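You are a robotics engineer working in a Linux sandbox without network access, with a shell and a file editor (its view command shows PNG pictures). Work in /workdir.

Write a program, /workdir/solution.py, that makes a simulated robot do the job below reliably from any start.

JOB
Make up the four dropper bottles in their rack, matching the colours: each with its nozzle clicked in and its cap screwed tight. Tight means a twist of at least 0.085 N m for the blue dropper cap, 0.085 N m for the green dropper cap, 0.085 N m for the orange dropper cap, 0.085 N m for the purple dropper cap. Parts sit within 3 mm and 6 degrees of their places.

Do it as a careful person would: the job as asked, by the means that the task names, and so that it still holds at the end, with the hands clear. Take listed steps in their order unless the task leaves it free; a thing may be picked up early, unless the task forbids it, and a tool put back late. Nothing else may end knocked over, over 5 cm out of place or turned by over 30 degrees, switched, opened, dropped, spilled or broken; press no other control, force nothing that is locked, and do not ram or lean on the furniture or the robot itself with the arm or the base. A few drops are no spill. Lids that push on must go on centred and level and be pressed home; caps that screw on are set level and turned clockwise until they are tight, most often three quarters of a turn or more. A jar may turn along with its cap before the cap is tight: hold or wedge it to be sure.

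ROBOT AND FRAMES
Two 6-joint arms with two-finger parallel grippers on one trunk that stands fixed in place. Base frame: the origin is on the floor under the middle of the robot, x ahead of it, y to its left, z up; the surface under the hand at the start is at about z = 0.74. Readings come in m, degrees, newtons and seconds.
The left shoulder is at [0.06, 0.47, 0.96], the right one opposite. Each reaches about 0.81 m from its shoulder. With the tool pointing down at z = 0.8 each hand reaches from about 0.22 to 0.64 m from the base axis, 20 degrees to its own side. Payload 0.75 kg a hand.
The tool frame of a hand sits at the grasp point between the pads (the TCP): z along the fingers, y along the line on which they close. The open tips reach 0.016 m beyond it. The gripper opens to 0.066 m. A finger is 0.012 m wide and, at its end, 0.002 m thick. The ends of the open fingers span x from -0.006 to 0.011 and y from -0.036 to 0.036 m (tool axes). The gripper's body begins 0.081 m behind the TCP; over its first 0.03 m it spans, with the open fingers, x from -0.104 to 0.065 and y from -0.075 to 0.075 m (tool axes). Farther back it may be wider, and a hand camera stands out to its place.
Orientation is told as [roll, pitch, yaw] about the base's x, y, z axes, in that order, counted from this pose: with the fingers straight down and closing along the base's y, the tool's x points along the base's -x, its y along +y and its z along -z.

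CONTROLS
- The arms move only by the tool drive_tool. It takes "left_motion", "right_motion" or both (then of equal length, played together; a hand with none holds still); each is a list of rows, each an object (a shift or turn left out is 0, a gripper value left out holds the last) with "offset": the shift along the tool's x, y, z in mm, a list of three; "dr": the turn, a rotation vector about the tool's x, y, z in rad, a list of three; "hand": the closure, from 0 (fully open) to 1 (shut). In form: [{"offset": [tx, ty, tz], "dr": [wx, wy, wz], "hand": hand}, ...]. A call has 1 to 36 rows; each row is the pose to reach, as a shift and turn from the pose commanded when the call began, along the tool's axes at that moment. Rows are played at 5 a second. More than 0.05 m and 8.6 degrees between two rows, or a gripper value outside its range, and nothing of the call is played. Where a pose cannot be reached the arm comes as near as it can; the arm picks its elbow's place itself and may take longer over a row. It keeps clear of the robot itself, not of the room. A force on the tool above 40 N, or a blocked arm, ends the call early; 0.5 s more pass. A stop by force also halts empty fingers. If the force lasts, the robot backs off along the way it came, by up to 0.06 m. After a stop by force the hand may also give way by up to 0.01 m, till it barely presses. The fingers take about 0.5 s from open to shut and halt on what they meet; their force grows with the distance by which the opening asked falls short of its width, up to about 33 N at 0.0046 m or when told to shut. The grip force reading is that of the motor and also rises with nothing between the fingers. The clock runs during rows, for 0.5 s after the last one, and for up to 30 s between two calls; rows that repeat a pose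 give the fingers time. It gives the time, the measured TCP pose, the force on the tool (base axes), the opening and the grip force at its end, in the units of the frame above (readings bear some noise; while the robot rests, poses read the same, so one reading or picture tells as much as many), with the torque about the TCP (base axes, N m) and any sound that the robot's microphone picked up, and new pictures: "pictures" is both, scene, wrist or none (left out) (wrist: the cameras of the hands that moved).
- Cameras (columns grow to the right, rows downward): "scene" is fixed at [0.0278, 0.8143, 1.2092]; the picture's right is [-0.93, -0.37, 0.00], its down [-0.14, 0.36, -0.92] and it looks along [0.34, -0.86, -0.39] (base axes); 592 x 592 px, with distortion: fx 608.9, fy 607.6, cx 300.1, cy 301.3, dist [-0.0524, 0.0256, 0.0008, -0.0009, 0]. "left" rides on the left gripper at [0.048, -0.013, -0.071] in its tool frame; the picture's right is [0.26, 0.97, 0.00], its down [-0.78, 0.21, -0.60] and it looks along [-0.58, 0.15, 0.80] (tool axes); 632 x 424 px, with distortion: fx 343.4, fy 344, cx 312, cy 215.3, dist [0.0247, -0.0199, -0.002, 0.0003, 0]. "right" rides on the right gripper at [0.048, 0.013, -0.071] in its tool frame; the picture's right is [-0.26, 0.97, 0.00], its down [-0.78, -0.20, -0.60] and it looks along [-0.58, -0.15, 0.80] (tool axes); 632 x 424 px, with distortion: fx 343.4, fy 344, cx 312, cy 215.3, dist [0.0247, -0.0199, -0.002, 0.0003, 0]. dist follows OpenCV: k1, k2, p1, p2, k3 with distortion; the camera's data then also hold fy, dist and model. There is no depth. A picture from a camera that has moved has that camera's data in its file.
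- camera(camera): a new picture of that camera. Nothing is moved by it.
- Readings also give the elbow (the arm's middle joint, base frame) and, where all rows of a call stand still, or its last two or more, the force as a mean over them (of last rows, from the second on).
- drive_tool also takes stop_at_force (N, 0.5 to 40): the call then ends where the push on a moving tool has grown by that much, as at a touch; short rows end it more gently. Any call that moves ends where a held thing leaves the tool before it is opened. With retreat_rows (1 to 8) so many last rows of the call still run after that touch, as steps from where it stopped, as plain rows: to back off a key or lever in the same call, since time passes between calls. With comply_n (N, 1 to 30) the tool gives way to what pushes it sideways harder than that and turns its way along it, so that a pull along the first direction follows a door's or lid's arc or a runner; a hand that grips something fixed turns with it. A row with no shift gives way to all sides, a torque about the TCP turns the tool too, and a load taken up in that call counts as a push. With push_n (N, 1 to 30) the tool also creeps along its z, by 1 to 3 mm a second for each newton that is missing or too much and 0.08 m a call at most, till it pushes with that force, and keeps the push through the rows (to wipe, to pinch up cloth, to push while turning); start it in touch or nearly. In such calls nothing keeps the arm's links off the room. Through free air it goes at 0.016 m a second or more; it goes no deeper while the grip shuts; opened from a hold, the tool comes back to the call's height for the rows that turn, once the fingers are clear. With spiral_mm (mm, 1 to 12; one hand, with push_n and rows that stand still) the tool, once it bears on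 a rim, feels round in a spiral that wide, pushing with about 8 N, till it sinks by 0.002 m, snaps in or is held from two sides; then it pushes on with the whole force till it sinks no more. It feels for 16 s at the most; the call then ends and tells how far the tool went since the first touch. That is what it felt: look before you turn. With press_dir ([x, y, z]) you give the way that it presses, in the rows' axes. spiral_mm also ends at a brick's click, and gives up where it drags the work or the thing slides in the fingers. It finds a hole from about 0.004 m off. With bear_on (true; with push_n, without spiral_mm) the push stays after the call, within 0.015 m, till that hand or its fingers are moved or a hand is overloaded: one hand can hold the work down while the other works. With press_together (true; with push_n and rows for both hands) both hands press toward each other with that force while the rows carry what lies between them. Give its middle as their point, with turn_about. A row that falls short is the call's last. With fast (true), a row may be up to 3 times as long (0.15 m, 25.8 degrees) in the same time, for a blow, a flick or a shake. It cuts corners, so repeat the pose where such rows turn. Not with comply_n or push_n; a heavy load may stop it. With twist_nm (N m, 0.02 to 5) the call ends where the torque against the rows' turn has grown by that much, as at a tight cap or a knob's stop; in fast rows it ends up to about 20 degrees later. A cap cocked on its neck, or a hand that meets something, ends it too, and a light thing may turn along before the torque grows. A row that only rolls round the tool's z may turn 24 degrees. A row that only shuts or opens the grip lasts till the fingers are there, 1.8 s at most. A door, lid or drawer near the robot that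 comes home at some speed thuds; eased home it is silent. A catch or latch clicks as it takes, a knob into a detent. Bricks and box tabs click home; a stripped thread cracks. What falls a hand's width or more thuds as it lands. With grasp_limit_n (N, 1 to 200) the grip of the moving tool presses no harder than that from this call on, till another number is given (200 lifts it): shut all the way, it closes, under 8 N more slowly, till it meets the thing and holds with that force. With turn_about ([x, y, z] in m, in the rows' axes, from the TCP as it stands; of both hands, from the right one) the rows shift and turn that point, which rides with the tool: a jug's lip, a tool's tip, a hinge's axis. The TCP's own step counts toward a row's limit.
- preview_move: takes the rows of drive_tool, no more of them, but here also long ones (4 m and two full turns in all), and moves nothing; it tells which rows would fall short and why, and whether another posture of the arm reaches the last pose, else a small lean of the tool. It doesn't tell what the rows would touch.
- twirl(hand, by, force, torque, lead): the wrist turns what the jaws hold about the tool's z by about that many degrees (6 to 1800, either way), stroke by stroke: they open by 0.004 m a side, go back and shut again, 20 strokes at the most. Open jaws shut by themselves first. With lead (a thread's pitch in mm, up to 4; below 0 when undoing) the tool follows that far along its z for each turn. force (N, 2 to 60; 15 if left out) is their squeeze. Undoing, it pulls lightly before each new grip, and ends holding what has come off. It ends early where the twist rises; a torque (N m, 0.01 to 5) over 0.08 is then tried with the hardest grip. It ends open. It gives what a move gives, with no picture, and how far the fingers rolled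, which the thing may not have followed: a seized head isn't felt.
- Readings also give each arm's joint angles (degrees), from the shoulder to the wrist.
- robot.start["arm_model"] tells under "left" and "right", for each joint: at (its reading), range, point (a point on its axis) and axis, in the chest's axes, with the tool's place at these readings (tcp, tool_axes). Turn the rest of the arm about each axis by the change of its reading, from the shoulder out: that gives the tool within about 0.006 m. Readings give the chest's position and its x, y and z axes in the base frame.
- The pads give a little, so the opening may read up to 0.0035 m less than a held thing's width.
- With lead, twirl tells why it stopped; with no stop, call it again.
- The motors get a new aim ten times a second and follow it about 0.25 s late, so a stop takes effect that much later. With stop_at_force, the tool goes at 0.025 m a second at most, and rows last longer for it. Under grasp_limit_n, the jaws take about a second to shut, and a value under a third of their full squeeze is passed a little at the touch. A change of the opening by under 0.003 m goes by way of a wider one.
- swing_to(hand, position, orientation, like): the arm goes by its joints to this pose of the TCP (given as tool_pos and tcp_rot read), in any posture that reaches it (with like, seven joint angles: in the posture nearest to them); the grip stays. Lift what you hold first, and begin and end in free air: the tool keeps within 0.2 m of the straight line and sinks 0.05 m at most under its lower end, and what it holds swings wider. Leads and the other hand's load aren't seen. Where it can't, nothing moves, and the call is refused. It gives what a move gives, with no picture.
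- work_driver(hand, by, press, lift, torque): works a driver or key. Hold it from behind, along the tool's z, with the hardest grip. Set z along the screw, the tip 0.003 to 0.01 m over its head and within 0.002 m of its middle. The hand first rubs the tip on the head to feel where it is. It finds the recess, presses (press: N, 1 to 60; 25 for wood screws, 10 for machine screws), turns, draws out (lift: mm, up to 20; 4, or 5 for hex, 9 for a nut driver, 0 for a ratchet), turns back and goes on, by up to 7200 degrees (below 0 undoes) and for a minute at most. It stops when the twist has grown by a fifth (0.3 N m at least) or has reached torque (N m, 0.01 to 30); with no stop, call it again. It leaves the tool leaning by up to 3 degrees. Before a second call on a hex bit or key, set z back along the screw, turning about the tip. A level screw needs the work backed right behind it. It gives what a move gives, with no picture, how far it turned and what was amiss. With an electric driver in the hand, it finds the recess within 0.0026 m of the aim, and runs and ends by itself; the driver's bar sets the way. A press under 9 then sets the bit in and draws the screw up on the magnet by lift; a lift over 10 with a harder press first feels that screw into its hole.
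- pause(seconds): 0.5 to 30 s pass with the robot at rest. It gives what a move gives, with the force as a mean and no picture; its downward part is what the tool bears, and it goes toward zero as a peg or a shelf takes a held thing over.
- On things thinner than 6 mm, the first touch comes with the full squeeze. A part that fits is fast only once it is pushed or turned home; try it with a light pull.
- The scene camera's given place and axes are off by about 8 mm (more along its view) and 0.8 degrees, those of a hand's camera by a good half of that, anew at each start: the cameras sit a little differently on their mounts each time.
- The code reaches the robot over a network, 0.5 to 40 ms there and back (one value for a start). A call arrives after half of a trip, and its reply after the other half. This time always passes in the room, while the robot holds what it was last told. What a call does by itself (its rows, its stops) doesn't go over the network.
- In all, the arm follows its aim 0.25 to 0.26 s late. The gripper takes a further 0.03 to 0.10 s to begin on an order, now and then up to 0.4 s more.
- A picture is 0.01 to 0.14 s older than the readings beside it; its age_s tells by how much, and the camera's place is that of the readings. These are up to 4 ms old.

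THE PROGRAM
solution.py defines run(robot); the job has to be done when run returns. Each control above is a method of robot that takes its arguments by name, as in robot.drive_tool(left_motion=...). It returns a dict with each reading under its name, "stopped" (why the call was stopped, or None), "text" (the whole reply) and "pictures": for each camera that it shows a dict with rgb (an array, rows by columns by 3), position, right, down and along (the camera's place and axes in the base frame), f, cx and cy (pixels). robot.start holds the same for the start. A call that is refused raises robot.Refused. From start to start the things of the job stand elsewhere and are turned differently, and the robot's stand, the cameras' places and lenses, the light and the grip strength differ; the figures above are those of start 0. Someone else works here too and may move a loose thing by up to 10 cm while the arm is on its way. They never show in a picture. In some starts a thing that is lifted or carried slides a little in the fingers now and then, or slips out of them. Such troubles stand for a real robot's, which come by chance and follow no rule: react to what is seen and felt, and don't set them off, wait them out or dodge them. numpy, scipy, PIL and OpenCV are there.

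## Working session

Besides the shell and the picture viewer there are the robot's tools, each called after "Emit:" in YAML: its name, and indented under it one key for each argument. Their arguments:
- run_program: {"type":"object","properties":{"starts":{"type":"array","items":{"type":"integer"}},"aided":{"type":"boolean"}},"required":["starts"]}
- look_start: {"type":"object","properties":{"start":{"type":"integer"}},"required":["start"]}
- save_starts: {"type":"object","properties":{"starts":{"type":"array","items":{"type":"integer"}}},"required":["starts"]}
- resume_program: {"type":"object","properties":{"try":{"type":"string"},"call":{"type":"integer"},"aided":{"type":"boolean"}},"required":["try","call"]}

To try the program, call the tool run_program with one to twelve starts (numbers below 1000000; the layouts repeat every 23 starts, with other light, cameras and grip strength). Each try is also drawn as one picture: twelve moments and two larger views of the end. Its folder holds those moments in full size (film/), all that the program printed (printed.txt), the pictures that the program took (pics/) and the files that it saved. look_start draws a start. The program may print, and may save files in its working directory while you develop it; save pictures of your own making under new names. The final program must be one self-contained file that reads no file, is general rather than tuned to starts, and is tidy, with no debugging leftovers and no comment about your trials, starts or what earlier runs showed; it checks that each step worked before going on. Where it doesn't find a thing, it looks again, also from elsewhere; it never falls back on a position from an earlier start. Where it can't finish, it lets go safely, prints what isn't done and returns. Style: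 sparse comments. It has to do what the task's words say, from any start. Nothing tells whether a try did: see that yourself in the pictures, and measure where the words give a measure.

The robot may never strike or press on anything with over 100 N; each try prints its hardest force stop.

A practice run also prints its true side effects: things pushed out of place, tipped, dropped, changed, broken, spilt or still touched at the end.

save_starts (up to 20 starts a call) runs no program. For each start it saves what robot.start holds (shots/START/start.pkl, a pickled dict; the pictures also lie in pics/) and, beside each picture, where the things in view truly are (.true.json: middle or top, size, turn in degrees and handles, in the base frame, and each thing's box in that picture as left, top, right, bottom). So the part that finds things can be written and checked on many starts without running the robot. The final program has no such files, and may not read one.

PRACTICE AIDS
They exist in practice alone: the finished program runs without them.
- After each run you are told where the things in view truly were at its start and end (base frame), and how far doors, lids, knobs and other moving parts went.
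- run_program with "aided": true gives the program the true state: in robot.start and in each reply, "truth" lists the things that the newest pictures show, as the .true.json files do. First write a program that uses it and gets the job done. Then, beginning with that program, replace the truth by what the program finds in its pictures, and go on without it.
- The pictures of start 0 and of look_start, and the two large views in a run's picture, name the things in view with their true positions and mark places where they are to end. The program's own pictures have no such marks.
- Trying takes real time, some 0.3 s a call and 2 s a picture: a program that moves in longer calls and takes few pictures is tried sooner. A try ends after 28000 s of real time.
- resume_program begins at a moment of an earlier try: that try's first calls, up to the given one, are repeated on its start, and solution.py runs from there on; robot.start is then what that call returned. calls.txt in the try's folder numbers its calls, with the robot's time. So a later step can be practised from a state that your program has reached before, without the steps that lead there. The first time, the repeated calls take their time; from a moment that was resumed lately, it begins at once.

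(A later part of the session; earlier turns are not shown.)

```bash
cd /workdir; ls; wc -l src/*.py dev/*.py; cat mk.sh; cat src/a_kin.py src/b_arm.py
```

```text
__pycache__
b0.py
cal1.py
cal2.py
cal3.py
carve.py
dev
fr1.py
ims.py
mk.sh
mont.py
o.sh
off.py
old
out.txt
pic.py
pics
plotl.py
resume.txt
runs
shots
solution.py
src
start0
t1.py
t10.py
t11.py
t12.py
t13.py
t14.py
t15.py
t16.py
t17.py
t18.py
t19.py
t2.py
t20.py
t21.py
t22.py
t23.py
t24.py
t25.py
t26.py
t27.py
t28.py
t29.py
t3.py
t30.py
t31.py
t32.py
t33.py
t34.py
t35.py
t4.py
t5.py
t6.py
t7.py
t8.py
t9.py
tab.py
v
   111 src/a_kin.py
   221 src/b_arm.py
    61 src/c_hand.py
   112 src/d_view.py
   123 src/e_rack.py
   126 src/f_part.py
   145 src/g_find.py
    89 src/h_world.py
   153 src/i_plan.py
   154 src/j_job.py
   317 src/k_work.py
    38 dev/base0.py
     1 dev/cal.py
    63 dev/dbg.py
    29 dev/e1.py
    26 dev/e2.py
    24 dev/e3.py
    54 dev/e4.py
    19 dev/e5.py
    15 dev/e6.py
    17 dev/e7.py
    22 dev/e8.py
    20 dev/e9.py
    10 dev/f1.py
    14 dev/f2.py
    11 dev/g1.py
    21 dev/h1.py
    45 dev/h2.py
     9 dev/kin0.py
     5 dev/s4.py
    25 dev/xjob.py
  2080 total
cat src/*.py dev/dbg.py dev/$1.py > solution.py
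import collections
import functools
import itertools

import cv2
import numpy as np
from scipy.linalg import block_diag
from scipy.ndimage import map_coordinates
from scipy.optimize import least_squares
from scipy.spatial.transform import Rotation

DEG = np.pi / 180
UP = np.array([0., 0., 1.])
TOOL_DOWN = np.diag([-1., 1., -1.])
FLANGE = np.array([[0., 0., 1.], [0., 1., 0.], [-1., 0., 0.]])
CRANK, UPPER, FORE, HAND = 0.05955, 0.3, 0.3, 0.1997
LOW, HIGH = np.array([-120, -60, 27, -125, -100, -168]) * DEG, np.array([120, 66, 160, 125, 121, 168]) * DEG


def unit(v):
    v = np.asarray(v, float)
    return v / (np.linalg.norm(v) + 1e-12)


def norm(v):
    return float(np.linalg.norm(v))


def rot(v):
    return cv2.Rodrigues(np.asarray(v, float))[0]


def rotvec(R):
    return Rotation.from_matrix(R).as_rotvec()


def rx(a):
    c, s = np.cos(a), np.sin(a)
    return np.array([[1, 0, 0], [0, c, -s], [0, s, c]])


def ry(a):
    c, s = np.cos(a), np.sin(a)
    return np.array([[c, 0, s], [0, 1, 0], [-s, 0, c]])


def rz(a):
    c, s = np.cos(a), np.sin(a)
    return np.array([[c, -s, 0], [s, c, 0], [0, 0, 1]])


def heading(a):
    return np.array([np.cos(a), np.sin(a), 0.])


def wrap(a):
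    return (a + np.pi) % (2 * np.pi) - np.pi


def bearing(v):
    return float(np.arctan2(v[1], v[0]))


def tool(azimuth, tilt=0., spin=0.):
    """Tool axes for fingers that point along an azimuth, tilted up from straight down."""
    return rz(azimuth) @ ry(-tilt) @ rz(spin) @ TOOL_DOWN


def frame(axis):
    """Axes whose z is the given one."""
    return rz(bearing(axis)) @ ry(np.arccos(np.clip(axis[2], -1, 1))) @ rz(-bearing(axis))


def circle(n):
    t = np.arange(n) * 2 * np.pi / n
    return np.c_[np.cos(t), np.sin(t), 0 * t]


class Fault(Exception):
    """A step did not work."""


def chain(q):
    """Elbow, wrist, TCP and tool axes, from the shoulder."""
    waist = rz(q[0])
    fore = waist @ ry(q[1] + q[2] - np.pi / 2)
    elbow = waist @ ry(q[1]) @ [CRANK, 0, UPPER]
    wrist = elbow + fore[:, 0] * FORE
    R = fore @ rx(q[3]) @ ry(q[4]) @ rx(q[5]) @ FLANGE
    return elbow, wrist, wrist + R[:, 2] * HAND, R


def unchain(p, R):
    """Joint angles (elbow up, wrist not flipped) for a TCP pose from the shoulder, or None."""
    w = p - R[:, 2] * HAND
    r, d, upper = np.hypot(w[0], w[1]), norm(w), np.hypot(CRANK, UPPER)
    c = (d * d - upper ** 2 - FORE ** 2) / (2 * upper * FORE)
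    if abs(c) >= 1:
        return None
    bend, crank = np.arccos(c), np.arctan2(CRANK, UPPER)
    q0 = np.arctan2(w[1], w[0])
    q1 = np.arctan2(r, w[2]) - np.arctan2(FORE * np.sin(bend), upper + FORE * c) - crank
    q2 = bend + crank
    W = (rz(q0) @ ry(q1 + q2 - np.pi / 2)).T @ R @ FLANGE.T
    return np.array([q0, q1, q2, np.arctan2(W[1, 0], -W[2, 0]), np.arccos(np.clip(W[0, 0], -1, 1)),
                     np.arctan2(W[0, 1], W[0, 2])])


def flip(q):
    return np.array([q[0], q[1], q[2], wrap(q[3] + np.pi), -q[4], wrap(q[5] + np.pi)])



# For each joint: sag and friction, each as a fixed angle and an angle per metre of lever.
LAG = np.array([[0, 0, .08, 0], [.19, 2.68, .06, 1.62], [-.22, .75, .31, .63], [.04, 5.07, .22, 1.57], [-.02, 2.03, .2, 2.46],
                [0, 0, .19, 0]]) * DEG
STIFFNESS = np.array([43., 265., 250., 25., 80., 25.])


def lag(q, way):
    """How far the motors' aims must lie beyond joints that travel in these directions."""
    heights = np.array([0.6 * c[1][2] + 0.4 * c[2][2] for c in map(chain, q + 1e-5 * np.eye(7, 6))])
    lever = (heights[:6] - heights[6]) / 1e-5
    return LAG[:, 0] + LAG[:, 1] * lever + way * (LAG[:, 2] + LAG[:, 3] * abs(lever))


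class Arm:
    """One arm: calibrated kinematics, and motion that allows for sag and joint friction."""

    def __init__(self, job, name):
        self.job, self.name = job, name
        start = job.robot.start
        model, chest = start['arm_model'][name], np.array(start['chest position'])
        self.side = 1 if name == 'left' else -1
        self.signs = np.array([-self.side, 1, 1, -self.side, 1, -self.side])
        self.shoulder = chest + model['point'][1]
        pic, axes = start['pictures'][name], np.array(model['tool_axes'])
        self.mount_p = axes @ (pic['position'] - chest - model['tcp'])
        self.mount_R = rot(rotvec(axes @ np.c_[pic['right'], pic['down'], pic['along']]))
        self.set_errors(np.zeros(17))
        self.rest = np.array([self.side * 15, -25, 110, 0, 92, 0]) * DEG
        self.read(start)
        self.way, self.trim, self.push = np.zeros((3, 6))
        self.target, self.aim, self.synced = self.q, self.q, False
        self.closure, self.held, self.handle, self.casts = 0., None, None, []

    def set_errors(self, e):
        """Joint zeros, shift and tilt of the arm's foot, shift and turn of the camera."""
        self.errors, self.zero = e, e[:6]
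        self.foot_p, self.foot_R = self.shoulder + e[6:9], rot([e[9], e[10], 0])
        self.cam_p, self.cam_R = self.mount_p + e[11:14], self.mount_R @ rot(e[14:17])

    def joints_at(self, p, R, joints):
        """Joint angles finer than their readings."""
        q = unchain(p - self.shoulder, R)
        q = flip(q) if q is not None and joints[4] < 0 else q
        return q if q is not None and abs(q - joints).max() < DEG else joints

    def read(self, reply):
        n = self.name
        R = Rotation.from_euler('xyz', reply[n + '_tcp_rot'], degrees=True).as_matrix() @ TOOL_DOWN
        joints = np.array(reply[n + '_joint angles'])[[0, 1, 3, 4, 5, 6]] * self.signs * DEG
        self.q = self.joints_at(reply[n + '_tool_pos'], R, joints)
        self.width, self.squeeze = reply[n + '_grip_width'], reply[n + '_finger_force']
        self.force, self.torque = np.array(reply[n + '_contact_force']), np.array(reply[n + '_wrist_torque'])

    def links(self, q):
        elbow, wrist, p, R = chain(q + self.zero)
        F = self.foot_R
        return self.foot_p + F @ elbow, self.foot_p + F @ wrist, self.foot_p + F @ p, F @ R

    def pose(self, q=None):
        return self.links(self.q if q is None else q)[2:]

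    def camera(self, q):
        p, R = self.pose(q)
        return p + R @ self.cam_p, R @ self.cam_R

    def facing(self, p):
        return bearing(p - self.shoulder)

    def solve(self, p, R, near=None, slack=0.):
        """Joint readings for a true pose, clear of limits and singular postures, or None."""
        q = unchain(self.foot_R.T @ (p - self.foot_p), self.foot_R.T @ R)
        if q is None:
            return None
        flipped = abs(q[3]) > np.pi / 2 if near is None else near[4] < 0
        q = (flip(q) if flipped else q) - self.zero
        return q if np.all(q > LOW - slack) and np.all(q < HIGH + slack) and abs(q[4]) > 14 * DEG - slack else None

    def jacobian(self, q):
        p, R = self.pose(q)
        moved = [self.pose(q + 1e-5 * d) for d in np.eye(6)]
        return np.array([np.r_[a - p, rotvec(B @ R.T)] for a, B in moved]).T / 1e-5

    def through(self, poses):
        """Joint path from the present target through poses that lie close together."""
        path = [self.solve(p, R, self.target, 4 * DEG) for p, R in poses]
        if any(q is None for q in path):
            raise Fault('out of reach of the %s arm' % self.name)
        return path

    def line(self, p, R):
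        p0, R0 = self.pose(self.target)
        turn = rotvec(R0.T @ R)
        n = int(max(1, np.ceil(norm(p - p0) / 0.012), np.ceil(norm(turn) / (5 * DEG))))
        return self.through((p0 + (p - p0) * k / n, R0 @ rot(turn * k / n)) for k in range(1, n + 1))

    def swing(self, q):
        """Go by the joints. This also sets the commanded pose afresh; rows count from it."""
        self.way = np.where(abs(q - self.q) > 0.5 * DEG, np.sign(q - self.q), 0)
        self.target, self.aim = q, q + lag(q, self.way)
        self.trim, self.push = np.zeros((2, 6))
        _, _, p, R = chain(self.aim)
        self.synced = False
        reply = self.job.call('swing_to', hand=self.name, position=(p + self.shoulder).tolist(),
                              orientation=Rotation.from_matrix(R @ TOOL_DOWN).as_euler('xyz', degrees=True).tolist(),
                              like=np.insert(self.aim * self.signs / DEG, 2, 0.).tolist())
        if reply['stopped']:
            raise Fault('the %s arm stopped: %s' % (self.name, reply['stopped']))
        self.synced = True

    def send(self, aims, **options):
        """Play motor aims as rows."""
        rows, todo = [self.aim], list(aims) + [aims[-1]]
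        while todo:
            (_, _, a, A), (_, _, b, B) = chain(rows[-1]), chain(todo[0])
            if norm(b - a) > 0.04 or norm(rotvec(A.T @ B)) > 8 * DEG:
                todo.insert(0, (rows[-1] + todo[0]) / 2)
            else:
                rows.append(todo.pop(0))
        for first in range(1, len(rows), 36):
            _, _, p0, R0 = chain(self.aim)
            motion = [{'offset': (R0.T @ (p - p0) * 1000).tolist(), 'dr': rotvec(R0.T @ R).tolist(), 'hand': self.closure}
                      for _, _, p, R in map(chain, rows[first:first + 36])]
            reply = self.job.call('drive_tool', **{self.name + '_motion': motion}, **options)
            self.aim = rows[first:first + 36][-1]
            if reply['stopped'] or 'out of reach' in reply['text']:
                self.target, self.synced = self.q, False
                raise Fault('the %s arm stopped: %s' % (self.name, reply['stopped'] or 'out of reach'))

    def follow(self, path):
        if not self.synced:
            self.swing(self.q)
        aims = []
        for q in path:
            way = np.where(abs(q - self.target) > 0.03 * DEG, np.sign(q - self.target), self.way)
            self.target, self.way, self.trim = q, way, self.trim * (way == self.way)
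            aims.append(q + lag(q, way) + self.trim)
        self.push = np.zeros(6)
        self.send(aims)

    def move(self, p, R):
        self.follow(self.line(p, R))

    def press(self, force, poses=()):
        """Bear down from the shoulder, staying or going through poses. Joints at rest are left amid their friction, where they stick."""
        if poses:
            z = self.pose()[0][2]
            level, *path = self.through((np.r_[p[:2], z], R) for p, R in [self.pose(self.target)] + poses)
        else:
            level, *path = [np.r_[self.target[0], self.q[1], self.target[2:]]] * 2
        miss = (level - self.q) * [1, 1, 1, 1, 1, 0]
        self.trim = np.clip(self.trim * self.push.any() + 0.7 * miss * (abs(miss) > 0.05 * DEG), -1.5 * DEG, 1.5 * DEG)
        aims = []
        for before, q in zip([level] + path, path):
            self.way = np.where(abs(q - before) > 0.04 * DEG, np.sign(q - before), [0, 1, 0, 0, 0, 0])
            self.target, self.push = q, -force * self.jacobian(q)[2] / STIFFNESS
            aims.append(q + lag(q, self.way) + self.trim + self.push)
        self.send(aims)

    def plunge(self, drop, force=3):
        """Go down by the shoulder until something bears the tool. Returns whether it did within the drop."""
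        top = self.pose()[0][2]
        for _ in range(12):
            before = self.pose()[0][2]
            self.press(force)
            if top - self.pose()[0][2] > drop or before - self.pose()[0][2] < 0.0004:
                break
        return top - self.pose()[0][2] <= drop

    def relax(self):
        """Stop pressing and stay."""
        self.target, self.way, self.trim = self.q, np.zeros(6), np.zeros(6)
        self.follow([self.q])

    def shift(self, by):
        p, R = self.pose(self.target)
        self.move(p + by, R)

    def settle(self, p, R, point, across=0.0005, up=0.0012, tries=8):
        """Move to a pose, and correct it until a point of the tool is in its place."""
        self.move(p, R)
        goal = self.target
        for k in range(tries + 1):
            a, A = self.pose()
            miss, tilt = p + R @ point - a - A @ point, norm(rotvec(R @ A.T))
            coarse = (abs(miss[2]) > up or norm(miss[:2]) > 0.003 or tilt > 1.2 * DEG) and k < tries - 3
            if k == tries or not coarse and norm(miss[:2]) < across:
                break
            if coarse:
                step = goal - self.q
                step[abs(step) < np.array([.06, .08, .12, .2, .2, .4]) * DEG] = 0
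            else:
                J = self.jacobian(self.q)
                J, ease = (J[:3] + np.cross(J[3:].T, A @ point).T)[:2], np.diag([.1, 0, 0, 1, 1, 0])
                step = ease @ J.T @ np.linalg.solve(J @ ease @ J.T + 1e-4 * np.eye(2), miss[:2])
                step[abs(step) < np.array([.02, 0, 0, .04, .04, 0]) * DEG] = 0
            way = np.where(step == 0, self.way, np.sign(step))
            aim = np.where(way == self.way, self.aim + step, self.q + step + lag(self.q, way))
            self.way = way
            self.send([aim])
        self.target, self.trim = self.q, np.clip(self.aim - self.q - lag(self.q, self.way), -0.7 * DEG, 0.7 * DEG)
        if norm(miss) > 0.006:
            raise Fault('the %s hand is held up' % self.name)

    def sink(self, drop):
        """Go straight down. Returns whether something stopped the tool."""
        p, R = self.pose(self.target)
        for depth in np.linspace(0, drop, int(drop / 0.003) + 2)[1:]:
            self.move(p - UP * depth, R)
            if depth - (p[2] - self.pose()[0][2]) > 0.004:
                self.relax()
                return True
        return False

    def grip(self, width, force=200):
        """Open to a width, or shut (width 0) with a limited force."""
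        if not self.synced:
            self.swing(self.q)
        self.closure = float(np.clip(1 - width / 0.066, 0, 1))
        self.send([self.aim] * (1 if width else 3), grasp_limit_n=force)
```

```bash
cd /workdir; cat src/c_hand.py src/d_view.py src/e_rack.py
```

```text
def block(x0, x1, half_y, z0, z1, *more):
    return [(-1, 0, 0, -x0), (1, 0, 0, x1), (0, 1, 0, half_y), (0, 0, -1, -z0), (0, 0, 1, z1), *more]


class Hand:
    """The hand as convex pieces in tool axes, mirrored in y; each plane is (normal, offset)."""

    def __init__(self, width):
        h = width / 2
        finger = block(-.027, .027, h + .036, -.07, .016, (0, -1, 0, -h), (0, 1, .4, h + .0084),
                       (1, 0, .3, .0108), (-1, 0, .3, .0108))
        pieces = [finger, block(-.033, .028, .076, -.1, -.066), block(.028, .064, .027, -.092, -.066),
                  block(-.042, .022, .026, -.137, -.09), block(-.114, -.03, .024, -.136, -.094, (.4, 0, 1, -.1356)),
                  block(-.025, .025, .025, -.23, -.137)]
        self.starts = np.cumsum([0] + [len(p) for p in pieces[:-1]])
        planes = np.array(sum(pieces, []), float)
        self.planes = planes / np.linalg.norm(planes[:, :3], axis=1)[:, None]
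        corners, skin = [], []
        for planes in np.split(self.planes, self.starts[1:]):
            trios = planes[np.array(list(itertools.combinations(range(len(planes)), 3)))]
            trios = trios[abs(np.linalg.det(trios[:, :, :3])) > 1e-6]
            v = np.linalg.solve(trios[:, :, :3], trios[:, :, 3:])[:, :, 0]
            v = v[(v @ planes[:, :3].T - planes[:, 3]).max(1) < 1e-6]
            v = np.vstack([v, v * [1, -1, 1]])
            corners.append(v)
            on = abs(abs(v * [0, 1, 0]) @ planes[:, :3].T + (v * [1, 0, 1]) @ planes[:, :3].T - planes[:, 3]) < 1e-6
            for i, j in itertools.combinations(range(len(v)), 2):
                across = v[i, 1] * v[j, 1] < 0
                if (on[i] & on[j]).sum() >= 2 and (not across or len(planes) < 9 and abs(v[i] - v[j])[[0, 2]].max() < 1e-6):
                    skin.append(np.linspace(v[i], v[j], int(norm(v[i] - v[j]) / 0.012) + 2))
        self.corners = np.unique(np.vstack(corners).round(4), axis=0)
        self.skin = np.unique(np.vstack(skin).round(4), axis=0)

    def distance(self, p, R, points):
        local = (points - p) @ R
        local[:, 1] = abs(local[:, 1])
        return np.maximum.reduceat(local @ self.planes[:, :3].T - self.planes[:, 3], self.starts, axis=1).min(1)

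    def hides(self, eye, points, margin, held=None):
        """Whether a finger or a held part lies between the camera and each point, all in tool axes."""
        rays = points - eye
        length = np.linalg.norm(rays, axis=1)[:, None]
        along = eye + (rays / length)[:, None] * np.minimum(np.arange(0.02, 0.125, 0.003), length)[:, :, None]
        along[:, :, 1] = abs(along[:, :, 1]) - 0.001 - 0.08 * np.maximum(0, 0.014 - along[:, :, 2])
        planes = self.planes[:self.starts[1]]
        gaps = (along @ planes[:, :3].T - planes[:, 3]).max(2).min(1)
        if held and held.arm:
            balls = held.balls(-eye, np.eye(3))
            gaps = np.minimum(gaps, (np.linalg.norm(np.cross((rays / length)[:, None], balls[:, :3]), axis=2) - balls[:, 3]).min(1))
        return gaps < margin


@functools.lru_cache(None)
def hand_of(millimetres):
    return Hand(millimetres / 1000)


def hand(width):
    return hand_of(int(round(width * 1000)))


TABLE = 0.74
HUES = {'blue': 221, 'green': 126, 'orange': 23, 'purple': 267}
CELL, CORNER, GRID = 0.002, np.array([0.14, -0.76]), (360, 790)


def cell_of(p):
    """Row and column in maps of the table."""
    index = np.rint((np.asarray(p)[..., :2] - CORNER) / CELL).astype(int)
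    return np.clip(index[..., 0], 0, GRID[0] - 1), np.clip(index[..., 1], 0, GRID[1] - 1)


def disc(radius):
    n = 2 * int(round(radius / CELL)) + 1
    return cv2.getStructuringElement(cv2.MORPH_ELLIPSE, (n, n))


def sample(image, uv):
    return map_coordinates(image, [uv[..., 1], uv[..., 0]], output=np.float32, order=1, mode='nearest')


class View:
    """A picture from a hand camera, free of distortion and colour cast."""

    def __init__(self, arm, pic):
        self.arm, self.width, self.held = arm, arm.width, arm.held
        R = rot(rotvec(np.c_[pic['right'], pic['down'], pic['along']])) @ arm.mount_R.T
        self.q = arm.joints_at(pic['position'] - R @ arm.mount_p, R, arm.q)
        self.K = np.array([[pic['f'], 0, pic['cx']], [0, pic['fy'], pic['cy']], [0, 0, 1]])
        rgb = cv2.undistort(np.asarray(pic['rgb'], np.float32), self.K, np.asarray(pic['dist'], float))
        some = rgb[::4, ::4].reshape(-1, 3)
        pale = some[(some.max(1) > 90) & (some.max(1) < 245) & (some.min(1) > 0.7 * some.max(1))]
        if len(pale) > 500:
            arm.casts.append(np.median(pale / pale.mean(1)[:, None], axis=0))
        cast = np.median(arm.casts, axis=0) if arm.casts else np.ones(3)
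        r, g, b = cv2.split(np.minimum(rgb / cast, 255 / cast.max()).astype(np.float32))
        self.grey, self.red, self.green = (r + g + b) / 3, r - (g + b) / 2, (g - b) * 0.866
        self.tints = {}
        self.place()

    def place(self):
        self.eye, self.axes = self.arm.camera(self.q)
        self.tcp, self.tool = self.arm.pose(self.q)

    def tint(self, colour):
        """How much of a colour each pixel has, and the mask of that colour."""
        if colour not in self.tints:
            c, s = float(np.cos(HUES[colour] * DEG)), float(np.sin(HUES[colour] * DEG))
            along, across = c * self.red + s * self.green, c * self.green - s * self.red
            purity = cv2.GaussianBlur(along - 0.2 * self.grey, (0, 0), .7) - 1.5 * abs(cv2.GaussianBlur(across, (0, 0), .7))
            self.tints[colour] = along, (purity > 2.5).astype(np.uint8)
        return self.tints[colour]

    def project(self, points):
        local = (points - self.eye) @ self.axes
        return local[..., :2] / np.maximum(local[..., 2:], 1e-3) * self.K[[0, 1], [0, 1]] + self.K[:2, 2]

    def rays(self, uv):
        """In camera axes."""
        return np.c_[(uv - self.K[:2, 2]) / self.K[[0, 1], [0, 1]], np.ones(len(uv))]

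    def onto(self, rays, z):
        way = rays @ self.axes.T
        return self.eye + way * ((z - self.eye[2]) / np.minimum(way[:, 2], -1e-6))[:, None]

    def sees(self, points, margin=0.002, part=None):
        """Whether points (of a part) are in the picture, and not behind the fingers or what else they hold."""
        uv = self.project(points)
        inside = np.all((uv > 5) & (uv < np.array(self.grey.shape[::-1]) - 6), axis=1)
        held = None if self.held is part else self.held
        return inside & ~hand(self.width).hides(self.arm.cam_p, (points - self.tcp) @ self.tool, margin, held)

    def unhidden(self):
        """Mask of the pixels that the fingers leave free."""
        v, u = np.mgrid[3:self.grey.shape[0]:8, 3:self.grey.shape[1]:8]
        free = self.sees(self.eye + self.rays(np.c_[u.ravel(), v.ravel()]) @ self.axes.T * 0.3, 0.004).reshape(u.shape)
        return cv2.resize(free.astype(np.uint8), self.grey.shape[::-1], interpolation=cv2.INTER_NEAREST)

    def from_above(self, image, z):
        """The image as a map of the plane at this height."""
        H = self.K @ self.axes.T @ np.c_[[0, CELL, 0], [CELL, 0, 0], np.r_[CORNER, z] - self.eye]
        flat = cv2.warpPerspective(image.astype(np.float32), H, GRID[::-1], flags=cv2.INTER_LINEAR | cv2.WARP_INVERSE_MAP)
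        return flat * (H[2, 0] * np.arange(GRID[1]) + H[2, 1] * np.arange(GRID[0])[:, None] + H[2, 2] > 0)

    def edges(self, colour, uv, outward, reach):
        """Offsets along the normals to where a colour (or, for None, darkness) ends; nan where it does not."""
        steps = np.arange(-reach - 2.5, reach + 2.51, 0.5)
        line = uv[:, None] + outward[:, None] * steps[:, None]
        grey, inner, outer = sample(self.grey, line), np.s_[:, 1:-9], np.s_[:, 9:-1]
        fall = grey[:, 2:] - grey[:, :-2]
        if colour:
            tint, mask = [sample(image, line) for image in self.tint(colour)]
            rich, fall = tint / (grey + 10), np.hypot(0.7 * fall, np.maximum(0, tint[:, :-2] - tint[:, 2:]))
            valid = (np.maximum(mask[:, :-10], mask[inner]) > 0.3) & (rich[outer] < 0.5 * rich[inner])
        else:
            valid = grey[inner] < 0.85 * grey[outer]
        middle = fall[:, 4:-4]
        valid &= (middle >= fall[:, 3:-5]) & (middle >= fall[:, 5:-3])
        best = np.argmax(valid * middle / (1 + (steps[5:-5] / reach) ** 2), axis=1)
        rows = np.arange(len(uv))
        near = np.clip(fall[rows[:, None], best[:, None] + np.arange(9)], 0, None) ** 2
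        offset = steps[5:-5][best] + near @ (np.arange(-4, 5) * 0.5) / (near.sum(1) + 1e-9)
        return np.where(valid[rows, best], offset, np.nan)


def normals(view, points, tangents, outward):
    """Image points of a curve and their normals toward the outward side."""
    uv = view.project(points)
    n = (view.project(points + 1e-4 * tangents) - uv) @ [[0, 1], [-1, 0]]
    n *= np.sign((n * (view.project(points + 1e-4 * outward) - uv)).sum(1))[:, None]
    return uv, n / (np.linalg.norm(n, axis=1)[:, None] + 1e-12)


RACK_SIZE, RACK_TOP, WELL_FLOOR = np.array([0.236, 0.064]), TABLE + 0.022, TABLE + 0.006
RING, WELLS = 0.0214, dict(zip(HUES, 0.058 * np.arange(-1.5, 2)))


def well(rack, colour, z=RACK_TOP):
    """The rack's pose is (x, y, yaw)."""
    return np.r_[rack[:2], z] + heading(rack[2]) * WELLS[colour]


def spot_rack(view):
    """The best row of coloured rings in a view: score, rack pose and ring centres."""
    r = np.hypot(*np.mgrid[-14:15, -14:15]) * CELL
    band, rim = (r > RING - 0.004) & (r < RING), (r > RING + 0.003) & (r < RING + 0.0066)
    kernel = band / band.sum() - rim / rim.sum()
    peaks = {}
    for colour in HUES:
        fit = cv2.filter2D(view.from_above(view.tint(colour)[1], RACK_TOP), -1, kernel)
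        cells = np.argwhere((fit > 0.25) & (fit == cv2.dilate(fit, disc(0.012))))
        peaks[colour] = sorted(((fit[tuple(c)], np.r_[CORNER + c * CELL, RACK_TOP]) for c in cells), key=lambda p: -p[0])[:8]
    best = 0, None, {}
    for first, second in itertools.combinations(HUES, 2):
        for (_, a), (_, b) in itertools.product(peaks[first], peaks[second]):
            step = (b - a) / (WELLS[second] - WELLS[first])
            if abs(norm(step) - 1) > 0.15:
                continue
            middle = a - step * WELLS[first]
            rings = {c: next(((s, p) for s, p in peaks[c] if norm(p - middle - step * WELLS[c]) < 0.007), None) for c in HUES}
            score = sum(ring[0] for ring in rings.values() if ring)
            if score > best[0]:
                best = score, np.r_[middle[:2], bearing(step)], {c: ring[1] for c, ring in rings.items() if ring}
    return best


def ring_rays(view, colour, centre):
    """Rays to the outer edge of a ring that lies near the centre."""
    out = circle(32)
    scale = view.K[0, 0] / norm(centre - view.eye)
    shape = np.c_[np.ones(32), out[:, :2], out[:, 0] ** 2 - out[:, 1] ** 2, 2 * out[:, 0] * out[:, 1]]
    seen, radius = view.sees(centre + out * RING), np.full(32, RING)
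    for reach in (0.005, 0.0025):
        uv, n = normals(view, centre + out * radius[:, None], np.cross(UP, out), out)
        offset = view.edges(colour, uv, n, np.ceil(max(2, reach * scale)))
        good = seen & np.isfinite(offset)
        rays = view.rays(uv + n * np.nan_to_num(offset)[:, None])
        found = np.linalg.norm(view.onto(rays, RACK_TOP) - centre, axis=1) - RING
        weight = good * 1.
        for _ in range(6):
            fit = np.linalg.solve(shape.T * weight @ shape + np.diag([.3, .01, .01, .3, .3]), shape.T * weight @ found)
            weight = good / (1 + ((found - shape @ fit) * scale / 0.6) ** 2)
        radius = RING + shape @ fit
    return rays[weight > 0.4] if (weight > 0.4).sum() >= 10 else rays[:0]


def ring_misses(view, rings, rack):
    """In pixels."""
    points = view.onto(np.vstack(list(rings.values())), RACK_TOP)
    centres = np.repeat([well(rack, c) for c in rings], [len(r) for r in rings.values()], axis=0)
    return (np.linalg.norm(points - centres, axis=1) - RING) * view.K[0, 0] / np.linalg.norm(points - view.eye, axis=1)


def sight_rack(views, within):
    """The rack's rough pose and the ring edges of those views that agree on it."""
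    spots = [(view, *spot_rack(view)) for view in views]
    spots = [s for s in spots if s[1] > 0.9]
    agree = lambda a, b: norm((a[2] - b[2])[:2]) < within and abs(wrap(a[2][2] - b[2][2])) < 4 * within + 0.03
    if not spots:
        return None, []
    best = max(spots, key=lambda a: sum(b[1] ** 3 for b in spots if agree(a, b)) + 0.1 * a[1])
    sights = [(s[0], {c: ring_rays(s[0], c, p) for c, p in s[3].items()}) for s in spots if agree(s, best)]
    return best[2], [(view, rings) for view, rings in sights if sum(len(r) > 0 for r in rings.values()) >= 2]


def fit_rack(sights, rack):
    def errors(x):
        return np.concatenate([ring_misses(view, rings, rack + x * 0.01) for view, rings in sights] + [x * [1, 1, 0.5]])

    return rack + least_squares(errors, np.zeros(3), loss='soft_l1', f_scale=0.5).x * 0.01


def finger_outline(view):
    """Image points and normals along the ends of both fingers."""
    t, curves = np.linspace(0, 1, 7)[:, None], []
    for side in (-1, 1):
        corner, back = np.array([-0.0032, side * (view.width / 2 + 0.00095), 0.0176]), np.array([-0.345, side * 0.091, -1])
        curves += [(corner + (0.0013 + 0.0038 * t) * [1, 0, 0], [1, 0, 0], UP), (corner + (0.003 + 0.012 * t) * back, back, [-1, 0, 0])]
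    points, along, outward = [np.vstack([np.broadcast_to(c[i], (7, 3)) for c in curves]) @ view.tool.T for i in range(3)]
    return normals(view, view.tcp + points, along, outward)


def finger_edges(views, reach):
    uv, n = finger_outline(views[0])
    offsets = np.ma.masked_invalid([view.edges(None, uv, n, reach) for view in views])
    return views[0], uv + n * np.ma.median(offsets, axis=0).filled(np.nan)[:, None]


def calibrate(arms, sights, rack):
    """Fit both arms' errors and the rack's pose to the rings and fingertips seen. Returns that pose and each view's miss."""
    spread = np.r_[np.array([1, 1, 1, 2.5, 1.5, 2.5]) * DEG, .004, .004, .006, [.3 * DEG] * 2, [.005] * 3, [.4 * DEG] * 3]

    def ring_errors(x):
        for arm, errors in zip(arms, x[3:].reshape(2, -1)):
            arm.set_errors(errors * spread)
        for view, _ in sights:
            view.place()
        return [ring_misses(view, rings, rack + x[:3] * 0.01) for view, rings in sights]

    def all_errors(x):
        errors = [w * m for w, m in zip(weights, ring_errors(x))] + [x[3:]]
        for view, found in fingers:
            uv, n = finger_outline(view)
            errors.append(6 * np.arcsinh(np.nan_to_num(((found - uv) * n).sum(1)) / 3))
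        return np.concatenate(errors)

    x, weights, fingers = np.r_[np.zeros(3), arms[0].errors / spread, arms[1].errors / spread], np.ones(len(sights)), []
    for reach in (14, 5, 3, 3):
        x = least_squares(all_errors, x, max_nfev=12, xtol=1e-4).x
        rms = np.array([np.sqrt(np.mean(m ** 2)) for m in ring_errors(x)])
        weights = 1 / np.sqrt(1 + (rms / (2 * np.median(rms))) ** 4)
        own = [[view for view, _ in sights if view.arm is arm] for arm in arms]
        fingers = [finger_edges(views, reach) for views in own if len(views) > 3]
    return rack + x[:3] * 0.01, rms
```

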